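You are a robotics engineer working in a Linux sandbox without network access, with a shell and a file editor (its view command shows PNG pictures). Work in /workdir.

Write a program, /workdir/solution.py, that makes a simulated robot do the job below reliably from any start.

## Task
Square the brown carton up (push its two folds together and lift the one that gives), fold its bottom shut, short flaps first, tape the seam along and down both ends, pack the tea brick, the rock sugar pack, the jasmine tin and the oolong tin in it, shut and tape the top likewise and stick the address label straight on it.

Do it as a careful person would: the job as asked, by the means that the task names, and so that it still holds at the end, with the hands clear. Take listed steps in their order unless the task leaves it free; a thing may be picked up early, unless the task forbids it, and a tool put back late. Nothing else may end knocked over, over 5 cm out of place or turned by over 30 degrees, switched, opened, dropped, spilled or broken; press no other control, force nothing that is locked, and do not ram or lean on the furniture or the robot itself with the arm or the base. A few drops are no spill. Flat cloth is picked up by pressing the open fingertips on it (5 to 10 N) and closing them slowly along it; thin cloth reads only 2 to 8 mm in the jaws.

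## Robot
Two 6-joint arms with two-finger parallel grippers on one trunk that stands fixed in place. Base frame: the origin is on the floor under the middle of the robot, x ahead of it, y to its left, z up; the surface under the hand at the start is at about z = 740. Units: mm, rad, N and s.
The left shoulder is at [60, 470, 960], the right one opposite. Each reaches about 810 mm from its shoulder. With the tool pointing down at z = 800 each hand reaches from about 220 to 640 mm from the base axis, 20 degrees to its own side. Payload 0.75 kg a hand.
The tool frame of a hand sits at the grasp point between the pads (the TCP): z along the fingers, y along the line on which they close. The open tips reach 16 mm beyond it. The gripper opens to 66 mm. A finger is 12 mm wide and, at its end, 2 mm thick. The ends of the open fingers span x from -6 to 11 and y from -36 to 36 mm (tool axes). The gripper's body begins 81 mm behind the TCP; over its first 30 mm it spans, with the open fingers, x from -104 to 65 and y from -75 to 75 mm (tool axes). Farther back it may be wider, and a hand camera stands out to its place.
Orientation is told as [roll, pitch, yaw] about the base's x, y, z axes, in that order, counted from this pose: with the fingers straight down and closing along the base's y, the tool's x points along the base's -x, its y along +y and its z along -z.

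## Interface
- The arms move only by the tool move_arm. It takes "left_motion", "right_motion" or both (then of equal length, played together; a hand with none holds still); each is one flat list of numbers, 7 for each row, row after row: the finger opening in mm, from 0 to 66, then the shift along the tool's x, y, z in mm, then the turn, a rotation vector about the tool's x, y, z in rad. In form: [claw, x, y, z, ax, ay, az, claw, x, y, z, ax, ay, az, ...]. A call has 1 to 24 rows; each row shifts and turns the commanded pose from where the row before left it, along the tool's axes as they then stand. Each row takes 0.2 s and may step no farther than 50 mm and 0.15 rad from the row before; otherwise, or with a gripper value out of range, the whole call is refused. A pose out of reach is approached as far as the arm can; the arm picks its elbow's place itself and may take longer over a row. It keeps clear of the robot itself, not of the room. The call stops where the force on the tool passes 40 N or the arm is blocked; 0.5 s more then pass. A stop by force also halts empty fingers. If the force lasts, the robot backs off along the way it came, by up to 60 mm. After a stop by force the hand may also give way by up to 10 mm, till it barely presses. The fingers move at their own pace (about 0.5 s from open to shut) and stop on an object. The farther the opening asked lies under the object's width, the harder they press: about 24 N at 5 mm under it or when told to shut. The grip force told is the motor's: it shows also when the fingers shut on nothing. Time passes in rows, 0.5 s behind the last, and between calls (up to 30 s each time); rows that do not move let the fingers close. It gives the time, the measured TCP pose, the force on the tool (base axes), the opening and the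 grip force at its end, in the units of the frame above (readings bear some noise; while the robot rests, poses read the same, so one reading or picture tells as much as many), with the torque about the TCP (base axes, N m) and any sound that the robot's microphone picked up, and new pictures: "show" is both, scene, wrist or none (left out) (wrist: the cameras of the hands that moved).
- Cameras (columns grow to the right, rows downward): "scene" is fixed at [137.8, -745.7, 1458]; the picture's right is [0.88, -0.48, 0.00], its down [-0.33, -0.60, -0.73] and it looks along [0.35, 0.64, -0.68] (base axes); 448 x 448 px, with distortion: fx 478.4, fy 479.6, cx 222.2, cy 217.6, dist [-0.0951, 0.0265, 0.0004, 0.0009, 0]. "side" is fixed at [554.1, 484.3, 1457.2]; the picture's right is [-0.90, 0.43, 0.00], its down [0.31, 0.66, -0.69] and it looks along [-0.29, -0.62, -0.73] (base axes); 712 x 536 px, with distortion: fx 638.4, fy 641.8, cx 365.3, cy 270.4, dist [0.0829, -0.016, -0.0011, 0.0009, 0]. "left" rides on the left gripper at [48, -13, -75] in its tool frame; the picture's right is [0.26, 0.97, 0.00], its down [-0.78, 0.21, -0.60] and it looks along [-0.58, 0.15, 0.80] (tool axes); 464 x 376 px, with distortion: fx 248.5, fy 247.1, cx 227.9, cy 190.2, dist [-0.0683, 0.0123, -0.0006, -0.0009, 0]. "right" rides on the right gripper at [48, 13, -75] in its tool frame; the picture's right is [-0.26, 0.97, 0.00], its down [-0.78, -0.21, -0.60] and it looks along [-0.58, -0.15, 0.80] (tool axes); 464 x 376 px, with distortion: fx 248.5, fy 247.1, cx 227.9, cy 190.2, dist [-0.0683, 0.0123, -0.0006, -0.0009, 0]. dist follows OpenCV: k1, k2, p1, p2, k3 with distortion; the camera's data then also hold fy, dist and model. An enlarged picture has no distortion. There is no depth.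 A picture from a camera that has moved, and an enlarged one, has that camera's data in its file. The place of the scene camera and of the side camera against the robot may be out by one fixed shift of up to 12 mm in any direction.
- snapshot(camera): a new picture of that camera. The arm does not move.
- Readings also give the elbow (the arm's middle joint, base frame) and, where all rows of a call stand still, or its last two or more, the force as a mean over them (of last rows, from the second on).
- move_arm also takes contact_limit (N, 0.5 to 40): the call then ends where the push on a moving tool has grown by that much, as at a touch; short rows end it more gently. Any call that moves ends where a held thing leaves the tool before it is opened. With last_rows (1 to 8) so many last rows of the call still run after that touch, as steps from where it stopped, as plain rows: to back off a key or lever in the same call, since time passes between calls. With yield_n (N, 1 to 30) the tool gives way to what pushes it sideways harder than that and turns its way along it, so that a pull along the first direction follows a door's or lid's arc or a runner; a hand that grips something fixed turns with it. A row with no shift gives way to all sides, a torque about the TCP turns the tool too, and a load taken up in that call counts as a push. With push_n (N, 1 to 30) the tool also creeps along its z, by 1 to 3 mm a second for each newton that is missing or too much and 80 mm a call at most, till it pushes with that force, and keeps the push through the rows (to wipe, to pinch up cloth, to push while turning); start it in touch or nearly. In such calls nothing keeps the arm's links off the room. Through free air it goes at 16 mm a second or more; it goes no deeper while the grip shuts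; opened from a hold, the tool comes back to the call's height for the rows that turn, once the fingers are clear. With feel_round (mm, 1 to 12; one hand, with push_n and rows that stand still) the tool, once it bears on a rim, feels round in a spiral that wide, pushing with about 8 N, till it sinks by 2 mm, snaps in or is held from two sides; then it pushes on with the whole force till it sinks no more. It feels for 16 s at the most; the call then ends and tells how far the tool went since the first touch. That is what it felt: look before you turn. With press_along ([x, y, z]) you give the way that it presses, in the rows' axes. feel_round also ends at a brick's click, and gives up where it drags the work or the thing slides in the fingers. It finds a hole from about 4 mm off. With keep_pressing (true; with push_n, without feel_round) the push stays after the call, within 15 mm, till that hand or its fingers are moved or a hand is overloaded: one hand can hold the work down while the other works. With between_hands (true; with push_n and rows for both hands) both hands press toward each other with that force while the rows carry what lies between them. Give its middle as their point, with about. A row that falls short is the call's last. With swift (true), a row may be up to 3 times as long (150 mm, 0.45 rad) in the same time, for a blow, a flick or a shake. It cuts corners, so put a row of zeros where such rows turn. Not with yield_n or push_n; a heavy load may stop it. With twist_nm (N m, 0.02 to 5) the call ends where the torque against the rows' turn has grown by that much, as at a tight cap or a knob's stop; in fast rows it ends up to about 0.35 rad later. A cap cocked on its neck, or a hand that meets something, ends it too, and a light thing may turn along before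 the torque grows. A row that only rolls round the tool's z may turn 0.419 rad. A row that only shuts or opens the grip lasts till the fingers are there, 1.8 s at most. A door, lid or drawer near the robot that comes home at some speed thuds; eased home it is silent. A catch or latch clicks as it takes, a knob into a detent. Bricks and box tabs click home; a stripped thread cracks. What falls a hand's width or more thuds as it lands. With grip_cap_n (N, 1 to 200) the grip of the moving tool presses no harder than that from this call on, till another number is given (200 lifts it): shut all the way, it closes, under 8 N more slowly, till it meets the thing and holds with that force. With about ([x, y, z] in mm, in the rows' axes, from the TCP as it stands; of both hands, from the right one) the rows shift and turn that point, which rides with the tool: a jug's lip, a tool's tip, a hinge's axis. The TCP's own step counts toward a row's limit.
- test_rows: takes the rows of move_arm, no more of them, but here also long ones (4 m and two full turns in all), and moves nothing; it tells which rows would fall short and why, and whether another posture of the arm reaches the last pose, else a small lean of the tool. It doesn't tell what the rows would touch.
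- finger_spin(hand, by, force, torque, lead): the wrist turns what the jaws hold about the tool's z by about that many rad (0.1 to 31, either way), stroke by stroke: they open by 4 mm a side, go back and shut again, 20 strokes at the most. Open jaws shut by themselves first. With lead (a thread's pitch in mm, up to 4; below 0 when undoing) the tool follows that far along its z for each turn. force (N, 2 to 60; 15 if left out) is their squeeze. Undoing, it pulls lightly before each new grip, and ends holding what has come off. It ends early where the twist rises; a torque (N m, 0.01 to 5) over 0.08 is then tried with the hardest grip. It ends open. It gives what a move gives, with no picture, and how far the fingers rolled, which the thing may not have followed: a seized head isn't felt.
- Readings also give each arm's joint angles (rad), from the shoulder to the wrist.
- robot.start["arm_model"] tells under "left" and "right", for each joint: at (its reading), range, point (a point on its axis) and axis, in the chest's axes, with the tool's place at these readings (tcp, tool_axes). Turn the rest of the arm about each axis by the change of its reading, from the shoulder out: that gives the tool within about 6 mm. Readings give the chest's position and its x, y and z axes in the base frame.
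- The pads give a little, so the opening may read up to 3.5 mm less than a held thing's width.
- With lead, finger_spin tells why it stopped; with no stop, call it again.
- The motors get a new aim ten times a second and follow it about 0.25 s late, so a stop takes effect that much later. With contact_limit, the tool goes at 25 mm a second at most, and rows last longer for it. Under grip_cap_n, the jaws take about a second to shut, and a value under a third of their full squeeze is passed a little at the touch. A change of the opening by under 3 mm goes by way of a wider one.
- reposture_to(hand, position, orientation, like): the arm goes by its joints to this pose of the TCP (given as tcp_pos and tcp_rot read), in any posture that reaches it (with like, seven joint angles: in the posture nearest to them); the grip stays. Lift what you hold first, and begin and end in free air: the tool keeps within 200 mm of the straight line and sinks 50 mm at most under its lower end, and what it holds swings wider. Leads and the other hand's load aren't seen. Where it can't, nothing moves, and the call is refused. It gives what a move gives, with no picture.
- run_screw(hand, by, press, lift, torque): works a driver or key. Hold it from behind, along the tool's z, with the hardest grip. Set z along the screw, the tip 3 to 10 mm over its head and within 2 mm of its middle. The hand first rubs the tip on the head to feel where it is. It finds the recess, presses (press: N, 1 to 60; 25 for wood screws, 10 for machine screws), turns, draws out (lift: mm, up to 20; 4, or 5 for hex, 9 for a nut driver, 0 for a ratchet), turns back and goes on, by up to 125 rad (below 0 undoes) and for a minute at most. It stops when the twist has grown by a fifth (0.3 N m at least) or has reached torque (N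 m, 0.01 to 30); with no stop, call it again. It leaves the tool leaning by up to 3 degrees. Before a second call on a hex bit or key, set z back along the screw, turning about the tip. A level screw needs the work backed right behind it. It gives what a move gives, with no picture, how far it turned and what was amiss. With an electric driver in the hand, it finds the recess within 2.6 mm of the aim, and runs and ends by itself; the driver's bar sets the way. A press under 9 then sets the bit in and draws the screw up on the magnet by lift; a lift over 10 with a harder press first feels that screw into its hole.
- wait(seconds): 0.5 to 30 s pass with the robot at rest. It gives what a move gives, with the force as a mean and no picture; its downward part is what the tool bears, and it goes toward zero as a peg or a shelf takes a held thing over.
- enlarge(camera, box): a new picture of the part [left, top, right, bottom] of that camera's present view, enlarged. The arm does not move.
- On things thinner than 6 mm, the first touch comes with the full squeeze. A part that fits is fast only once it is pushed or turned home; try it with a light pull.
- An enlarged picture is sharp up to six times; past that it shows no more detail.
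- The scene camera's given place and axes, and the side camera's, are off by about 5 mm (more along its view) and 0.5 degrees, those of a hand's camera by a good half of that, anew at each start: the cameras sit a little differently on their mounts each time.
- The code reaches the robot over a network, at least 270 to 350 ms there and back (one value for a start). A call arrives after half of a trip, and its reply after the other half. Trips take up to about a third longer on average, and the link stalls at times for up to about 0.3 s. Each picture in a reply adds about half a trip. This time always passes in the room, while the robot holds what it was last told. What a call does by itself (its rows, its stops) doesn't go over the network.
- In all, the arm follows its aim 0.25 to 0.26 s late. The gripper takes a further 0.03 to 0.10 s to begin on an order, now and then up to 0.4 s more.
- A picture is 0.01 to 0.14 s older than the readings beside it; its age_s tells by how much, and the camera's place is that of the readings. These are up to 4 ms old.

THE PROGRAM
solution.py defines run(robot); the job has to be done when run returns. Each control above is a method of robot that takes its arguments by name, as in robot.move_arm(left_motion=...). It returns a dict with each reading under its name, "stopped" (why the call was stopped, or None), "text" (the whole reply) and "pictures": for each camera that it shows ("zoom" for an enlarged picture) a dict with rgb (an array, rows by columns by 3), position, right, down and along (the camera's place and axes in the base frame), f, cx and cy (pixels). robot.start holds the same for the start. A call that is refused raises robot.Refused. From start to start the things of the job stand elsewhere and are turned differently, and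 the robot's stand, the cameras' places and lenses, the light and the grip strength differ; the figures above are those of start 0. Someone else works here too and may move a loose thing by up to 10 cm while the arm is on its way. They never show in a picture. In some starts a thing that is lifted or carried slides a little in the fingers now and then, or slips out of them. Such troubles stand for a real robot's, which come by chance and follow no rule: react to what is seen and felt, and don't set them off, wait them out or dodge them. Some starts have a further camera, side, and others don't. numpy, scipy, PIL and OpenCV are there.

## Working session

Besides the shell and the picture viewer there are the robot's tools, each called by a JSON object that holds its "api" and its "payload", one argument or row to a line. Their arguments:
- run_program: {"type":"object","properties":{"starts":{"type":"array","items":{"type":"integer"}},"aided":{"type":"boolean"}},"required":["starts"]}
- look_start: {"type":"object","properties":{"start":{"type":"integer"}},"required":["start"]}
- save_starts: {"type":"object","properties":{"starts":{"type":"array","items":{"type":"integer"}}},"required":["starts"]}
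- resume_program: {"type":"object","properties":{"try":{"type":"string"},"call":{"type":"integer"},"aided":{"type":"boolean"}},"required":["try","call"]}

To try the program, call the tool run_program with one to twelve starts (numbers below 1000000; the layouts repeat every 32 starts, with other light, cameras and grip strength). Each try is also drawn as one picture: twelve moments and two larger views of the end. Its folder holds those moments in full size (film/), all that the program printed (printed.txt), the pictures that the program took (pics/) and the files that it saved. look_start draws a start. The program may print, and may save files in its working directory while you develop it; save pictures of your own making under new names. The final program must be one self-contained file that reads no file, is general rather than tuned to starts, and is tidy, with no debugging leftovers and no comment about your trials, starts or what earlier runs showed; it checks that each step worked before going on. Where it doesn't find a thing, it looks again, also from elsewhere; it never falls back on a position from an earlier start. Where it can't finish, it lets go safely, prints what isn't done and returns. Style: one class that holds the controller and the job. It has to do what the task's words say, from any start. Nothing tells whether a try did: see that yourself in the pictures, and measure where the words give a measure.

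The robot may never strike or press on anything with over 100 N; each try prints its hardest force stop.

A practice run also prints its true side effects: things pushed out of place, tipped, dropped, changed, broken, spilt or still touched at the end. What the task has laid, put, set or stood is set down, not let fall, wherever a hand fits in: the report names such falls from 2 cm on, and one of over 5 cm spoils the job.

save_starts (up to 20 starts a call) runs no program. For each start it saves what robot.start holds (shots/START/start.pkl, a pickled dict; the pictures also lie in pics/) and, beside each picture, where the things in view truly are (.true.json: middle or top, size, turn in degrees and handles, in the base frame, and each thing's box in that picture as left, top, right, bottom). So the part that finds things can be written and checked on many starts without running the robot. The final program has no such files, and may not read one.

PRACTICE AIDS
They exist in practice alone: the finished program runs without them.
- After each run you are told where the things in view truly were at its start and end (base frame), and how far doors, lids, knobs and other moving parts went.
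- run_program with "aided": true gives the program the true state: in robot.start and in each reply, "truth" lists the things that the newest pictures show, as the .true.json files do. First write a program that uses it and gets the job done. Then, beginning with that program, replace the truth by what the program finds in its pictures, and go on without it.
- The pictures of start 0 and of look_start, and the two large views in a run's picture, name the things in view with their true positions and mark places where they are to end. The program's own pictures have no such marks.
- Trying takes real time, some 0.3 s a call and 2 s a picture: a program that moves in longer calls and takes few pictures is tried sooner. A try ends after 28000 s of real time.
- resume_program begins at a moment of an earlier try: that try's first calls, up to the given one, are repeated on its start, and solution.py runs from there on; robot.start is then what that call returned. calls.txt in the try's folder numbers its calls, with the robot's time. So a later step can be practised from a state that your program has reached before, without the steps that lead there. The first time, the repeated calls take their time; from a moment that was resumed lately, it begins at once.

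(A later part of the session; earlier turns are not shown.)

View /workdir/tmp/s.png

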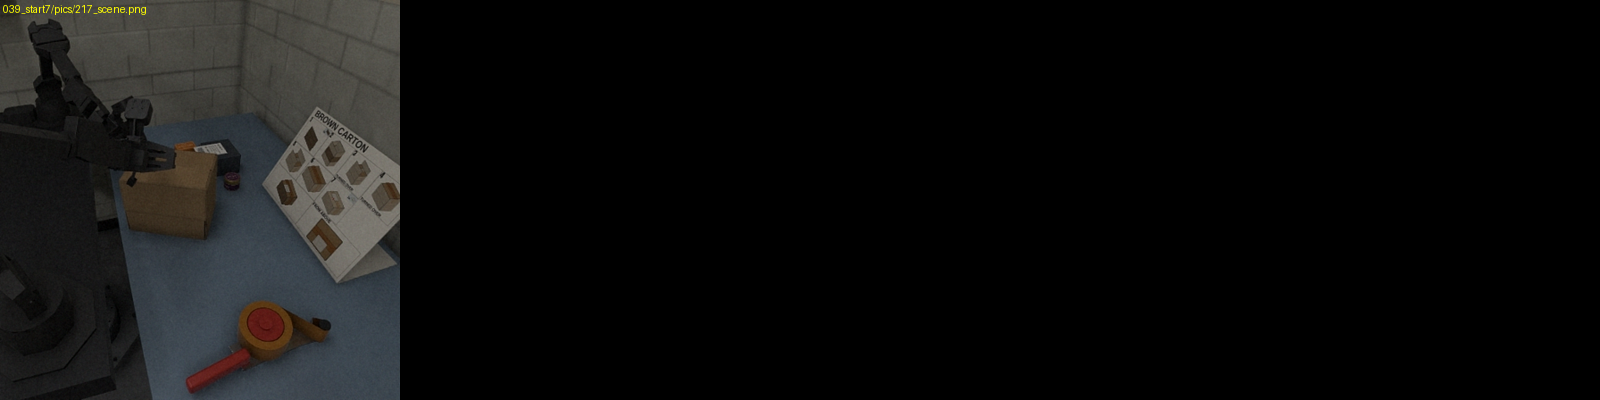

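```bash
cd /workdir; ls; ls dev runs | head -100
```

```text
dev
pics
runs
shots
solution.py
start0
tmp
dev:
__pycache__
e1.py
fing.py
geo.py
lib0.py
lib1.py
lib2.py
maps.py
maps2.py
sheet.py
tab.py
viz.py

runs:
003_start7
004_start7
005_start7
006_start7
007_start7
008_start7
009_start7
010_start7
011_start7
012_start7
013_start7
014_start7
015_start7
016_start7
017_start7
018_start7
019_start7
020_start7
021_start7
022_start7
023_start7
024_start7
025_start7
026_start7
027_start7
028_start7
029_start7
030_start7
031_start7
032_start7
033_start7
034_start7
035_start7
036_start7
037_start7
038_start7
039_start7
```

```bash
cd /workdir; cat dev/lib0.py; cat dev/lib1.py; cat dev/lib2.py
```

```text
import numpy as np, json, pickle
from scipy.spatial.transform import Rotation as Rot
np.set_printoptions(precision=2,suppress=True,linewidth=200)
R0=np.diag([-1.,1,-1])
def rv(v): return Rot.from_rotvec(np.asarray(v,float)).as_matrix()
def lg(R): return Rot.from_matrix(R).as_rotvec()
def rpy(a): return Rot.from_euler('xyz',a).as_matrix()@R0
def unit(v): v=np.asarray(v,float); return v/np.linalg.norm(v)
def frame(z,y=None,x=None):
    z=unit(z)
    if y is not None:
        y=np.asarray(y,float); y=unit(y-z*(y@z)); x=np.cross(y,z)
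    else:
        x=np.asarray(x,float); x=unit(x-z*(x@z)); y=np.cross(z,x)
    return np.column_stack([x,y,z])
class Bot:
    def __init__(s,robot):
        s.r=robot; s.last=robot.start
        s.cmd={h:s.pose(h) for h in('left','right')}
        s.gap={h:66. for h in('left','right')}
    def pose(s,h): return np.array(s.last[h+'_tcp_pos'],float),rpy(s.last[h+'_tcp_rot'])
    def rows(s,h,p,R,n,gap):
        p0,Rc=s.cmd[h]; w=lg(Rc.T@R); out=[]
        for i in range(n):
            Ri=Rc@rv(w*i/n)
            out.append([gap,*(Ri.T@(p-p0)/n),*(w/n)])
        return out
    def go(s,h,p,R=None,gap=None,step=40,turn=.13,**kw):
        p=np.array(p,float); p0,Rc=s.cmd[h]
        if R is None: R=Rc
        if gap is not None: s.gap[h]=gap
        n=max(1,int(np.ceil(max(np.linalg.norm(p-p0)/step,np.linalg.norm(lg(Rc.T@R))/turn))))
        rows=s.rows(h,p,R,n,s.gap[h])
        for i in range(0,n,24):
            s.last=s.r.move_arm(**{h+'_motion':[float(v) for r in rows[i:i+24] for v in r]},**kw)
        s.cmd[h]=(p,R)
        return s.last
    def rep(s,h,tag=''):
        p,R=s.pose(h); pc,Rc=s.cmd[h]
        print(tag,h,'t',s.last['clock'],'pos',p,'err',p-pc,'rot',np.degrees(lg(R@Rc.T)),'F',s.last[h+'_force'],'gap',s.last[h+'_finger_gap'],s.last['stopped'])
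CAM={'left':(np.array([48.,-13,-75]),np.array([[.26,.97,0],[-.78,.21,-.6],[-.58,.15,.8]])),
     'right':(np.array([48.,13,-75]),np.array([[-.26,.97,0],[-.78,-.21,-.6],[-.58,-.15,.8]]))}
def lookpose(h,target,d,dist,xhint,pix=(0,-.3)):
    """tool pose that puts target on a camera ray pointing along d"""
    c,A=CAM[h]; ray=unit(A.T@np.array([pix[0],pix[1],1.]))
    R=frame(d,x=xhint)@frame(ray,x=[1,0,0]).T
    return np.array(target,float)-unit(d)*dist-R@c,R
def truth(r): return {t['name']:t for t in r.get('truth',[])}
def proj(cam,P):
    P=np.atleast_2d(P)-cam['position']; z=P@cam['along']; x=P@cam['right']/z; y=P@cam['down']/z
    if cam.get('dist') is not None:
        k1,k2,p1,p2,k3=cam['dist']; r2=x*x+y*y; k=1+k1*r2+k2*r2*r2+k3*r2**3
        x,y=x*k+2*p1*x*y+p2*(r2+2*x*x),y*k+p1*(r2+2*y*y)+2*p2*x*y
    return np.c_[cam['cx']+cam['f']*x,cam['cy']+cam.get('fy',cam['f'])*y]
from lib0 import *
SH={'left':np.array([60.,470,960]),'right':np.array([60.,-470,960])}
SG={'left':-1.,'right':1.}
LO=np.array([-3.054,-1.815,0.035,-3.054,-1.833,-3.054]); HI=np.array([3.054,1.222,3.107,3.054,2.199,3.054])
def Rz(a): c,s=np.cos(a),np.sin(a); return np.array([[c,-s,0],[s,c,0],[0,0,1.]])
def Ry(a): c,s=np.cos(a),np.sin(a); return np.array([[c,0,s],[0,1.,0],[-s,0,c]])
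def Rx(a): c,s=np.cos(a),np.sin(a); return np.array([[1.,0,0],[0,c,-s],[0,s,c]])
def wrap(a): return (a+np.pi)%(2*np.pi)-np.pi
D=np.radians
def fk(h,q):
    g=SG[h]; A=Rz(g*q[0]); E=SH[h]+A@Ry(q[1]+.196)@[0,0,305.85]; F=A@Ry(q[1]+q[2]); W=E+F@[0,0,300.]
    R=F@Rz(g*q[3])@Ry(q[4])@Rz(g*q[5]); return W+R@[0,0,199.74],R,E,W
def ik(h,p,R,flip=False):
    """joints, and the margin of reach (mm)"""
    g=SG[h]; w=np.asarray(p)-199.74*R[:,2]-SH[h]; d=np.linalg.norm(w); m=605.85-d; d=min(d,605.8)
    a0=np.arctan2(w[1],w[0]); th=np.arctan2(np.hypot(w[0],w[1]),w[2])
    a=np.arccos(np.clip((305.85**2+d*d-300**2)/(2*305.85*d),-1,1)); b=np.arccos(np.clip((300**2+d*d-305.85**2)/(600*d),-1,1))
    q1=th-a-.196; q2=th+b-q1
    M=(Rz(a0)@Ry(q1+q2)).T@R; q4=np.arccos(np.clip(M[2,2],-1,1)); q3=np.arctan2(M[1,2],M[0,2]); q5=np.arctan2(M[2,1],-M[2,0])
    if flip: q3,q4,q5=wrap(q3+np.pi),-q4,wrap(q5+np.pi)
    return np.array([g*a0,q1,q2,g*q3,q4,g*q5]),m
def q6(r,h): q=r[h+'_joint angles']; return np.array([q[0],q[1],q[3],q[4],q[5],q[6]])
def torpy(R): return Rot.from_matrix(R@R0.T).as_euler('xyz')
class Halt(Exception): pass
class B(Bot):
    def plan(s,h,ways,step,turn,ns=None):
        p0,Rc=s.cmd[h]; out=[]; cnt=[]
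        for k,(p,R,gap) in enumerate(ways):
            p=np.array(p,float); w=lg(Rc.T@R)
            n=ns[k] if ns else max(1,int(np.ceil(max(np.linalg.norm(p-p0)/step,np.linalg.norm(w)/turn))))
            cnt.append(n)
            for i in range(n):
                out.append((p0+(p-p0)*(i+1)/n,Rc@rv(w*(i+1)/n),gap))
            p0,Rc=p,R
        return out,cnt
    def move(s,step=40,turn=.13,hold=0,**kw):
        """left=/right=: list of (p,R[,gap])"""
        W={}
        for h in('left','right'):
            if h in kw:
                w=kw.pop(h); w=[w] if isinstance(w,tuple) else w; L=[]; Rl=s.cmd[h][1]
                for t in w:
                    if len(t)>2 and t[2] is not None: s.gap[h]=t[2]
                    Rl=Rl if len(t)<2 or t[1] is None else t[1]
                    L.append((t[0],Rl,s.gap[h]))
                W[h]=L
        ns=np.max([s.plan(h,W[h],step,turn)[1] for h in W],0).tolist()
        P={h:s.plan(h,W[h],step,turn,ns)[0] for h in W}
        for h in P:
            P[h]+=[P[h][-1]]*hold
            for p,R,g in P[h]:
                q,m=ik(h,p,R)
                if m<3 or (q<LO).any() or (q>HI).any(): print('REACH',h,p,q,round(m)); break
        n=len(P[h]); show=kw.pop('show',None)
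        for i in range(0,n,24):
            a=dict(kw)
            if show and i+24>=n: a['show']=show
            for h in P:
                p0,Rc=s.cmd[h]; rows=[]
                for p,R,g in P[h][i:i+24]:
                    rows+=[g,*(Rc.T@(p-p0)),*lg(Rc.T@R)]; p0,Rc=p,R
                a[h+'_motion']=[float(v) for v in rows]; s.cmd[h]=(p0,Rc)
            s.last=s.r.move_arm(**a); s.n+=1
            if s.last['stopped'] or 'short' in s.last['text']:
                print('STOP',str(s.last['stopped'])[8:70],[l for l in s.last['text'].split('\n') if 'short' in l] or '')
                for h in P: s.cmd[h]=s.pose(h)
                if s.strict: s.r.snapshot(camera='scene'); raise Halt()
                break
        return s.last
    n=0; strict=True
    def grip(s,h,gap,**kw): return s.move(**{h:(*s.cmd[h],gap)},**kw)
    def by(s,h,d,**kw): return s.move(**{h:(s.cmd[h][0]+d,s.cmd[h][1])},**kw)
    def to(s,h,p,R=None,gap=None,**kw): return s.move(**{h:(p,R,gap)},**kw)
    def fix(s,h,p,R=None,n=2,tol=1.5,**kw):
        for i in range(n):
            pm,Rm=s.pose(h); e=np.array(p)-pm
            if np.linalg.norm(e)<tol: break
            s.to(h,s.cmd[h][0]+e,s.cmd[h][1] if R is None else R@Rm.T@s.cmd[h][1],**kw)
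    def sync(s,h,p,R):
        s.last=s.r.reposture_to(hand=h,position=[float(v) for v in p],orientation=[float(v) for v in torpy(R)],like=s.last[h+'_joint angles']); s.cmd[h]=(np.array(p,float),R)
    def rep(s,h,tag=''):
        p,R=s.pose(h); pc,Rc=s.cmd[h]; L=s.last
        print(tag,h[0],'t',L['clock'],'p',p.round(1),'e',(p-pc).round(1),'r',np.degrees(lg(R@Rc.T)).round(1),'F',L[h+'_force'],'M',L[h+'_moment'],'g',L[h+'_finger_gap'],L[h+'_grasp_force'],[l for l in L['text'].split('\n') if 'sound' in l or 'heard' in l] or '')
    def tr(s,*names,r=None):
        T=truth(r or s.last)
        for n in names:
            if n=='carton':
                c=T.get('brown carton'); 
                print('   carton',c and (c['centre'],c['yaw'],c['tilt']),' '.join(''.join(w[0] for w in k.split()[2:4]).upper()+'=%g'%t['now'] for k,t in sorted(T.items()) if 'now' in t and abs(t['now'])>.5))
            else:
                for k,t in T.items():
                    if n in k: print('  ',{a:b for a,b in t.items() if a not in('box',)})
    def q(s,h):
        qm=q6(s.last,h); c=[ik(h,*s.cmd[h],flip=f)[0] for f in(False,True)]
        return min(c,key=lambda q:np.abs(q-qm).sum())
    def jways(s,h,p,R,gap=None,flip=False):
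        q0=s.q(h); q1,m=ik(h,p,R,flip)
        if m<3 or (q1<LO).any() or (q1>HI).any(): print('REACH jmove',h,q1,m)
        n=1
        while True:
            W=[fk(h,q0+(q1-q0)*i/n)[:2] for i in range(n+1)]
            if all(np.linalg.norm(a[0]-b[0])<39 and np.linalg.norm(lg(a[1].T@b[1]))<.125 for a,b in zip(W,W[1:])): break
            n+=1
        return [(a,b,gap) for a,b in W[1:]]
    def jmove(s,h,p,R,gap=None,flip=False,**kw): return s.move(**{h:s.jways(h,p,R,gap,flip)},**kw)
Z=np.array([0,0,1.]); X=np.array([1.,0,0]); Y=np.array([0,1.,0])
def tcp(tip,R,off=(2.5,0,16)): return np.array(tip,float)-R@np.array(off)
import glob,os,copy
class Proxy:
    def __init__(s,b,robot): s.b=b; s.robot=robot; s.start=robot.start; s.Refused=robot.Refused
    def __getattr__(s,k):
        def f(**a):
            s.b.calls+=1
            s.b.log[s.b.calls-1]=s.b.log.get(s.b.calls-1) or copy.deepcopy((s.b.cmd,s.b.gap))
            r=getattr(s.robot,k)(**a)
            s.b.log[s.b.calls]=copy.deepcopy((s.b.cmd,s.b.gap)); pickle.dump(s.b.log,open('state.pkl','wb'))
            return r
        return f
def start(robot,resume=None):
    b=B(robot); b.calls=0; b.log={}; b.r=Proxy(b,robot)
    if resume:
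        f=glob.glob(f'/workdir/runs/{resume[0]:03d}_*/state.pkl'); b.calls=resume[1]
        if f:
            b.log={k:v for k,v in pickle.load(open(f[0],'rb')).items() if k<=resume[1]}; b.cmd,b.gap=copy.deepcopy(b.log[resume[1]])
    return b
def lean(az,tilt,side='cam_up'):
    """tool pointing down, leaning by tilt (deg) toward azimuth az (deg); fingers close sideways"""
    h=np.array([np.cos(D(az)),np.sin(D(az)),0]); z=h*np.sin(D(tilt))-Z*np.cos(D(tilt)); y=np.cross(Z,h)
    return frame(z,y=y if side=='d405_up' else -y)
ROLLER=np.array([235,-33.5,0])
def gunframe(az,phi):
    """hanging gun: tool points level toward azimuth az; phi as for a top surface"""
    w=-np.array([np.cos(D(az)),np.sin(D(az)),0]); t=np.cross(w,Z); f=D(phi)
    u=np.cos(f)*Z-np.sin(f)*t; v=np.sin(f)*Z+np.cos(f)*t
    return np.column_stack([u,v,w])
def gunpose(P,G,g=(50,0,0)): return np.array(P,float)+G@(np.array(g)-ROLLER),G@np.diag([-1.,1,-1])
def zoom(b,P,half=45,cam='scene'):
    c=b.r.start['pictures'].get(cam) or CAMS[cam]; u,v=proj(c,np.array(P,float))[0]; h,w=c['rgb'].shape[:2]
    u=min(max(u,half),w-half); v=min(max(v,half),h-half)
    return b.r.enlarge(camera=cam,box=[int(u-half),int(v-half),int(u+half),int(v+half)])
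CAMS=pickle.load(open('/workdir/shots/7/start.pkl','rb'))['pictures']
def gunrep(b):
    t=truth(b.last).get('red tape gun')
    if not t: return print('   no gun')
    d=np.array(t['centre'])-t['handles'][0]; print('   gun c',t['centre'],'d',d,'tilt',t['tilt'],'foot',t['foot_top_z'][0])

def guarded(f):
    def run(robot):
        try: f(robot)
        except Halt: print('HALT')
    return run
def cframe(b):
    """middle (z=0), long axis (right->left wall), short axis"""
    T=truth(b.last); g=lambda n: np.array(T['brown carton'+n]['centre'])*[1,1,0]
    if 'brown carton left wall' in T and 'brown carton right wall' in T:
        a=unit(g(' left wall')-g(' right wall')); c=(g(' left wall')+g(' right wall'))/2
    else:
        y=D(T['brown carton']['yaw']); a=-np.array([np.cos(y),np.sin(y),0]); c=np.array(T['brown carton inside']['top'])*[1,1,0]
    if a[1]<0: a=-a
    return c,a,np.cross(a,Z)
def azi(v): return np.degrees(np.arctan2(v[1],v[0]))
def cframe2(b):
    """middle, axis toward the left wall, axis toward the back wall"""
    T=truth(b.last); g=lambda n: np.array(T['brown carton'+n]['centre'])*[1,1,0]
    a=unit(g(' left wall')-g(' right wall')); c=(g(' left wall')+g(' right wall'))/2
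    return c,a,unit(g(' back wall')-c)
from lib1 import *
def corners(lo,hi,n=(2,2,2)):
    return np.stack(np.meshgrid(*[np.linspace(a,b,k) for a,b,k in zip(lo,hi,n)],indexing='ij'),-1).reshape(-1,3)
def handpts(gap):
    g=gap/2
    return np.vstack([corners([-3,-g-2,16],[8,g+2,16],(2,2,1)),corners([-15,-g-14,-15],[14,g+14,-15],(2,2,1)),corners([-27,-g-26,-46],[19,g+26,-46],(2,3,1)),
        corners([-20,-75,-98],[20,75,-72],(2,5,2)),corners([-108,-21,-133],[-65,21,-93]),corners([42,-24,-92],[62,24,-72]),corners([-40,-25,-215],[25,25,-125],(2,2,3))])
def armpts(h,q,gap,load=None):
    p,R,E,W=fk(h,q); P=handpts(gap)
    if load is not None: P=np.vstack([P,load])
    F=W+np.outer([.15,.3,.45,.6],E-W)
    return np.vstack([p+P@R.T,F-Z*35,F])
def boxdist(P,box):
    c,a,half=box; d=P-c; q=np.abs(np.c_[d@a,d@np.cross(a,Z),d[:,2]])-half
    return (np.linalg.norm(np.maximum(q,0),axis=1)+np.minimum(q.max(1),0)).min()
def cbox(c,a,top,half=(112,82)): return (np.array([c[0],c[1],(740+top)/2]),a,np.array([*half,(top-740)/2]))
def okq(q,m): return m>6 and (q>LO+.02).all() and (q<HI-.02).all()
def transit(b,h,p,R,gap=None,boxes=(),load=None,margin=30,flip=False,**kw):
    p=np.array(p,float); p0,R0_=b.cmd[h]; g=max(b.gap[h],gap or 0); q0=b.q(h); q1,m=ik(h,p,R,flip)
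    if not okq(q1,m): print('TRANSIT goal bad',h,q1,m)
    clear=lambda q:min([boxdist(armpts(h,q,g,load),B) for B in boxes]+[armpts(h,q,g,load)[:,2].min()-740])
    def legs(p,R,q):
        out=[]; f=q[4]<0; c0=clear(q); home=unit((SH[h]-p)*[1,1,0])
        for d in[0*Z]+[u*Z-r*R[:,2]+s*home for u in(0,50,100,160) for r in(0,50,100) for s in(0,80,160) if u+r+s]:
            Q=[ik(h,p+d*t,R,f) for t in(.33,.66,1)]
            if all(okq(*k) and np.abs(k[0]-q).max()<1.3 and clear(k[0])>min(margin,c0)-2 for k in Q) or not d.any(): out.append((np.linalg.norm(d),p+d,Q[-1][0],clear(Q[-1][0])))
        return out
    A,Bb=legs(p0,R0_,q0),legs(p,R,q1); best=None
    for la,lb in sorted(((x,y) for x in A for y in Bb),key=lambda t:t[0][0]+t[1][0]):
        n=int(np.abs(lb[2]-la[2]).max()/.08)+2; need=min(margin,la[3]-2,lb[3]-2); c=1e9
        for i in np.argsort(np.abs(np.arange(n+1)-n/2)):
            c=min(c,clear(la[2]+(lb[2]-la[2])*i/n))
            if c<need: break
        if c>=need: best=la,lb; break
    if best is None: print('TRANSIT no way'); raise Halt()
    la,lb=best; ways=[]
    if la[0]: ways.append((la[1],R0_))
    qa,qb=la[2],lb[2]; n=1
    while True:
        W=[fk(h,qa+(qb-qa)*i/n)[:2] for i in range(n+1)]
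        if all(np.linalg.norm(x[0]-y[0])<39 and np.linalg.norm(lg(x[1].T@y[1]))<.125 for x,y in zip(W,W[1:])): break
        n+=1
    ways+=[(x,y,gap) for x,y in W[1:]]
    if lb[0]: ways.append((p,R,gap))
    return b.move(**{h:ways},**kw)
B.transit=transit
def rep2(b,tag=''):
    L=b.last; print(b.calls,tag,L['left_force'],L['right_force'],(b.pose('left')[0]-b.cmd['left'][0]).round(),(b.pose('right')[0]-b.cmd['right'][0]).round(),L['left_finger_gap'],L['right_finger_gap'],end=''); b.tr('carton')
B.rep2=rep2
GUNPTS=np.vstack([[[130+54*np.cos(t),26+54*np.sin(t),w] for t in np.arange(0,6.28,.785) for w in(-29,29)],[[u,v,w] for u,v in((247,-33),(235,-45),(224,-9),(-60,0)) for w in(-29,29)]])
def gunload(g): return (GUNPTS-g)*[-1,1,-1]
def gripR(tilt): return Ry(-D(tilt))@np.diag([-1.,1,-1])
def gunpose2(P,G,g,tilt): return np.array(P,float)+G@(np.array(g)-ROLLER),G@gripR(tilt)
def gunload2(g,tilt): return (GUNPTS-g)@gripR(tilt)
GR=np.diag([1.,-1,-1])
def gunpose3(P,G,g): return np.array(P,float)+G@(np.array(g)-ROLLER),G@GR
def repost(b,h,p,R,flip):
    q,m=ik(h,p,R,flip)
    b.last=b.r.reposture_to(hand=h,position=[float(v) for v in p],orientation=[float(v) for v in torpy(R)],like=[float(v) for v in(q[0],q[1],0,*q[2:])]); b.cmd[h]=(np.array(p,float),R)
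```

```bash
cd /workdir; for r in 010 012 023 027 029 031 033 036 039; do echo "=== $r"; cat runs/${r}_start7/solution.py; done
```

```text
=== 010
import sys; sys.path.insert(0,'/workdir/dev')
from lib1 import *
def run(robot):
    b=B(robot)
    RL=frame([0,-np.sin(D(25)),-np.cos(D(25))],y=[-1,0,0])
    b.jmove('left',tcp([420,-66,880],RL),RL,66); b.to('left',tcp([420,-66,730],RL),RL,66,step=15); b.rep('left')
    b.by('left',[0,-10,0],step=4); b.rep('left')
    for tilt,hz in((0,2),(22,0),(22,3),(22,6),(22,9)):
        RR=frame([0,np.sin(D(tilt)),-np.cos(D(tilt))],y=[1,0,0])
        c=truth(b.last)['brown carton']; yC=c['centre'][1]-270; x=c['centre'][0]
        b.jmove('right',tcp([x,yC-22,850],RR),RR,0); b.to('right',tcp([x,yC-22,732],RR),RR,0,step=15)
        p=b.pose('right')[0]; b.rep('right')
        b.by('right',Z*(hz+8)); b.fix('right',p+Z*hz,tol=.7,n=3); b.rep('right',(tilt,hz))
        b.by('right',[0,55,0],step=6,show='scene'); b.rep('right'); b.rep('left');b.tr('carton')
        b.by('right',[0,0,25],step=2); b.rep('right'); b.tr('carton')
        if truth(b.last)['brown carton back wall']['now']<177: break
        b.by('right',[0,0,-23],step=4); b.by('right',[0,-50,0],step=10); b.by('right',Z*80)
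=== 012
import sys; sys.path.insert(0,'/workdir/dev')
from lib1 import *
def run(robot):
    b=start(robot,(10,30))
    RL=frame([0,-np.sin(D(25)),-np.cos(D(25))],y=[-1,0,0]); RR=frame([0,np.sin(D(22)),-np.cos(D(22))],y=[1,0,0])
    b.cmd={'left':(np.array([420,-67,743.4]),RL),'right':(np.array([414.6,-443.2,789.9]),RR)}; b.gap['right']=0
    yB=-294
    def arc(a,r,**k):
        b.to('right',tcp([412,yB-r*np.cos(D(a))-5,743+r*np.sin(D(a))],RR),step=6,**k); b.rep('right',a); b.tr('carton')
    for a,r in((25,150),(40,150),(55,150),(70,148),(80,146)): arc(a,r)
    b.by('left',[0,20,15]); b.by('left',[0,150,120],show='scene'); b.tr('carton')
    for a,r in((90,146),(100,146),(110,146),(120,146),(130,146),(140,146)): arc(a,r,**({'show':'scene'} if a in(110,140) else {}))
    for a,r in((125,150),(110,160),(95,170)): arc(a,r)
    b.by('right',[0,-40,30],step=10,show='scene');  b.tr('carton')
    b.last=b.r.wait(seconds=25); b.tr('carton')
=== 023
import sys; sys.path.insert(0,'/workdir/dev')
from lib1 import *
@guarded
def run(robot):
    b=start(robot,(12,48))
    A=Rz(D(3)); E=np.array([419,-167,740.])+A@[131,0,0]
    R=A@Ry(D(10))@frame([1,0,0],y=[0,0,-1]); off=A@[-262+15,-12,166]
    b.by("right",[-120,0,80]); b.jmove('right',E+off-R[:,2]*55,R,55); b.fix('right',E+off-R[:,2]*55,n=1); b.by('right',R[:,2]*55,step=15,show='both'); b.grip('right',0); b.rep('right'); b.tr('carton')
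    e=A@Y
    for a in(15,30,45,60,75,90):
        Q=rv(e*D(a)); E2=E+A@[-a/90*230,0,0]+Z*8
        b.to('right',E2+Q@off,rv(e*D(a*8/9))@R,step=15,turn=.08,**({'show':'scene'} if a in(45,90) else {})); b.rep('right',a); b.tr('carton')
    b.by('right',[0,0,-8]); b.grip('right',40); b.by('right',[0,0,60],show='scene'); b.tr('carton')
=== 027
import sys; sys.path.insert(0,'/workdir/dev')
from lib1 import *
@guarded
def run(robot):
    b=start(robot,(24,82))
    b.move(left=(b.cmd['left'][0]+[-40,180,60],),right=(b.cmd['right'][0]+[0,-70,10],)); b.r.snapshot(camera='scene'); b.tr('carton')
    c,a,n=cframe(b)
    R=frame(-Z,y=n); p=c-n*78.5+Z*990
    b.by('right',[0,0,100]); b.jmove('right',p+Z*60,R,50); b.fix('right',p+Z*60,n=1); b.by('right',-Z*60,step=20); b.grip('right',0,show='scene')
    b.by('right',Z*18); Q=Rz(D(15)); R2=Q@frame(-Z,y=X); p2=np.array([370,-135,990.])-Q@X*78.5
    b.to('right',p2+Z*18,R2); b.fix('right',p2+Z*12,n=1); b.by('right',-Z*12); b.grip('right',40); b.by('right',Z*60,show='scene'); b.tr('carton')
    c,e,n=cframe(b); print(c,e)
    def pose(s,al,r,ln,out=0):
        R=lean(azi(e)-180*(s>0),ln,'d405_up'); al=D(al)
        tip=c+Z*918+s*e*(110+out-r*np.sin(al))+Z*r*np.cos(al)+3*(s*e*(np.cos(al)-1)+Z*np.sin(al))
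        return tcp(tip,R),R
    b.by('right',[0,-150,0])
    b.jmove('left',*pose(1,0,60,50,30),0); b.jmove('right',*pose(-1,0,60,50,30),0); b.r.snapshot(camera='scene')
    def both(a,r,ln,out=0,**k):
        b.move(left=pose(1,a,r,ln,out),right=pose(-1,a,r,ln,out),step=8,**k); L=b.last
        print(a,L['left_force'],L['right_force'],(b.pose('left')[0]-b.cmd['left'][0]).round(),(b.pose('right')[0]-b.cmd['right'][0]).round(),end=''); b.tr('carton')
    for a,r,ln in((45,55,45),(70,50,45),(90,42,42),(115,42,38),(90,42,42),(50,50,45),(15,50,45),(70,45,45),(110,42,38),(135,46,33),(150,55,28)): both(a,r,ln,**({'show':'scene'} if a==150 else {}))
    for a,r,ln in((120,42,35),(80,42,42),(40,50,45)): both(a,r,ln,**({'show':'scene'} if a==40 else {}))
=== 029
import sys; sys.path.insert(0,'/workdir/dev')
from lib1 import *
@guarded
def run(robot):
    b=start(robot,(27,114))
    b.move(left=(b.cmd['left'][0]+[-60,180,80],),right=(b.cmd['right'][0]+[20,-70,30],)); b.r.snapshot(camera='scene')
    c,a,n=cframe(b)
    R=frame(-Z,y=n); p=c-n*78.5+Z*990
    b.by('right',[0,0,100]); b.jmove('right',p+Z*60,R,50); b.fix('right',p+Z*60,n=1); b.by('right',-Z*60,step=20); b.grip('right',0,show='scene')
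    e=Rz(D(65))@X
    b.by('right',Z*18); R2=frame(-Z,y=e); p2=np.array([385,-135,990.])-e*78.5
    b.to('right',p2+Z*18,R2); b.fix('right',p2+Z*12,n=1); b.by('right',-Z*12); b.grip('right',40); b.by('right',Z*60,show='scene'); b.tr('carton')
    c,a,n=cframe(b); print(c,a,n)
    R=frame(-Z,x=n); p=c-n*38
    b.jmove('right',p+Z*1050,R,66); print(b.last['right_joint angles']); b.to('right',p+Z*990); b.fix('right',p+Z*990,n=1); b.by('right',-Z*72,step=12,show='both'); b.rep('right'); b.tr('carton')
    def pose(h,s,al,r,ln,az,out=0):
        R=lean(az,ln,'d405_up'); al=D(al)
        tip=c+Z*922+s*n*(80+out-r*np.sin(al))+Z*r*np.cos(al)+3*(s*n*(np.cos(al)-1)+Z*np.sin(al))
        return tcp(tip,R),R
    def one(h,*A,**k):
        b.to(h,*pose(h,*A),step=8,**k); L=b.last
        print(A[1],L['left_force'],L['right_force'],(b.pose(h)[0]-b.cmd[h][0]).round(),end=''); b.tr('carton')
    b.jmove('left',*pose('left',1,0,62,60,-95,40),0); b.r.snapshot(camera='scene')
    for al in(15,30,45,60,75): one('left',1,al,60,60,-95)
    b.by('right',Z*130,show='scene'); b.tr('carton')
    for al in(90,100): one('left',1,al,60,60,-95)
    b.by('right',-n*100); b.jmove('right',*pose('right',-1,0,62,55,azi(n),40),0)
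    for al in(15,30,45,60,75,90,100): one('right',-1,al,60,55,azi(n))
    b.r.snapshot(camera='scene')
    b.move(left=pose('left',1,20,60,60,-95),right=pose('right',-1,20,60,55,azi(n)),step=15,show='scene'); b.tr('carton')
=== 031
import sys; sys.path.insert(0,'/workdir/dev')
from lib1 import *
@guarded
def run(robot):
    b=start(robot,(29,132)); b.r.snapshot(camera='scene'); b.by('right',-Z*8,step=10,show='scene'); b.tr('carton')
    c,a,n=cframe(b); print(c,a,n)
    def rep(tag):
        L=b.last; print(b.calls,tag,L['left_force'],L['right_force'],(b.pose('left')[0]-b.cmd['left'][0]).round(),(b.pose('right')[0]-b.cmd['right'][0]).round(),L['left_finger_gap'],end=''); b.tr('carton')
    R=lean(azi(-a),60,'d405_up'); H=c+n*77+a*75+Z*922; off=Z*52+n*1.5
    p=H+off
    b.jmove('left',p-R[:,2]*75,R,45); b.fix('left',p-R[:,2]*75,n=1); b.by('left',R[:,2]*75,step=15); b.fix('left',p,n=1); b.grip('left',0,show='scene'); rep('pinch')
    ax=np.cross(Z,-n)
    for al in(15,30,45,60,75):
        Q=rv(ax*D(al)); b.to('left',H+Q@off-Z*3,Q@R,step=10,turn=.09); rep(al)
    b.r.snapshot(camera='scene')
    b.by('right',Z*140,show='scene'); rep('right out')
    for al in(60,40):
        Q=rv(ax*D(al)); b.to('left',H+Q@off,Q@R,step=10,turn=.09); rep(al)
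    b.grip('left',30); b.by('left',-b.cmd['left'][1][:,2]*80,step=15,show='scene'); rep('free')
=== 033
import sys; sys.path.insert(0,'/workdir/dev')
from lib2 import *
@guarded
def run(robot):
    b=start(robot,(31,146)); 
    c,a,n=cframe(b); print(c,a,n); box=[cbox(c,a,1004)]
    R=lean(azi(-a),60,'d405_up'); H=c+n*77+a*75+Z*922; off=Z*52+n*1.5; ax=np.cross(Z,-n)
    Q=rv(ax*D(50)); b.to('left',H+Q@off-Z*3,Q@R,step=10,turn=.09); b.rep2('50')
    def pose(s,al,r,ln,az,out=0):
        R=lean(az,ln,'d405_up'); al=D(al)
        tip=c+a*10+Z*922+s*n*(80+out-r*np.sin(al))+Z*r*np.cos(al)+3*(s*n*(np.cos(al)-1)+Z*np.sin(al))
        return tcp(tip,R),R
    b.transit('right',*pose(-1,0,62,55,azi(n),35),0,box,show='scene'); b.rep2('at')
    for r in(0,15,30,45,60,75,90,110):
        b.move(right=pose(-1,r,60,55,azi(n)),step=8); b.rep2(r)
    b.r.snapshot(camera='scene')
    b.grip('left',30); b.by('left',-b.cmd['left'][1][:,2]*80,step=15,show='scene'); b.rep2('free')
    c,a,n=cframe(b); box=[cbox(c,a,995)]
    R=lean(azi(-a)-15,50,'d405_up'); p=c+a*70
    b.transit('left',tcp(p+n*12+Z*1015,R),R,66,box); b.fix('left',tcp(p+n*12+Z*1005,R),n=1,show='scene'); e=b.cmd['left'][0]-tcp(p+n*12+Z*1005,R)
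    for z,g,o in((975,66,12),(950,66,6),(930,56,0),(920,44,0),(910,44,0),(900,44,0)):
        b.to('left',tcp(p+Z*z+n*o,R)+e,gap=g,step=8); b.rep2(z)
    b.by('right',Z*80-n*60,show='scene'); b.rep2('alone')
=== 036
import sys; sys.path.insert(0,'/workdir/dev')
from lib2 import *
@guarded
def run(robot):
    b=start(robot,(34,177)); c=np.array([396,-153.5,0]); a=unit([-.89,.46,0]); n=np.cross(a,Z)
    b.by('left',-Z*15)
    g=np.array((50,0,4))
    P=lambda x,z,f:gunpose(c+a*x+n*6+Z*z,gunframe(azi(n),f),g)
    def go(x,z,f,**k):
        p,R=P(x,z,f); b.to('right',p,R,step=8,**k); b.rep2((x,z))
    go(-150,880,190)
    go(-122,880,190); go(-105,880,190); go(-92,880,190)
    go(-92,910,190); go(-92,940,190); go(-95,955,185); zoom(b,c-a*110+Z*900,50)
    go(-85,952,180); go(-65,935,165); go(-10,932,150); zoom(b,c-a*80+Z*915,55); zoom(b,c-a*80+Z*915,80,'side')
    b.by('left',Z*55,step=10); b.rep2('left off'); b.by('left',Z*30+a*60,step=10,show='scene'); b.rep2('left off')
    go(-10,975,150); zoom(b,c-a*40+Z*925,65); gunrep(b)
=== 039
import sys; sys.path.insert(0,'/workdir/dev')
from lib2 import *
@guarded
def run(robot):
    b=start(robot,(33,169)); c,a,n=cframe(b); box=[cbox(c,a,930)]; print(c,a)
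    b.by('left',-Z*10)
    G=Rz(D(10)); R=G@GR; p=np.array([360,-624,769.])+G@[45,0,-2]
    b.transit('right',p+[0,0,110],R,50,box); b.to('right',p+[0,0,30]); b.fix('right',p+[0,0,30],n=1); b.by('right',[0,0,-30],step=15); b.grip('right',0); b.rep('right')
    b.by('right',[0,0,280],step=20)
    g=np.array((45,0,-4)); G=gunframe(20,170)
    repost(b,'right',*gunpose3([480,-430,930],G,g),True); b.rep('right'); print(b.last['right_joint angles'])
    P=lambda x,z,f:gunpose3(c+a*x+n*4+Z*z,gunframe(azi(n),f),g)
    def go(x,z,f,**k):
        p,R=P(x,z,f); b.to('right',p,R,step=8,**k); b.rep2((x,z,f))
    b.transit('right',*P(-165,890,185),None,box,(GUNPTS-g)@GR,flip=True,show='scene'); gunrep(b)
    go(-122,885,185); go(-105,885,185)
    go(-105,915,185); go(-105,950,185); go(-92,955,180); go(-65,935,165); go(-10,930,150); zoom(b,c-a*80+Z*915,80,'side')
    b.by('left',Z*55,step=10); b.by('left',Z*20+a*40+n*160,show='scene'); b.rep2('left off')
    go(40,928,140); go(100,928,130); zoom(b,c+a*80+Z*915,55)
```

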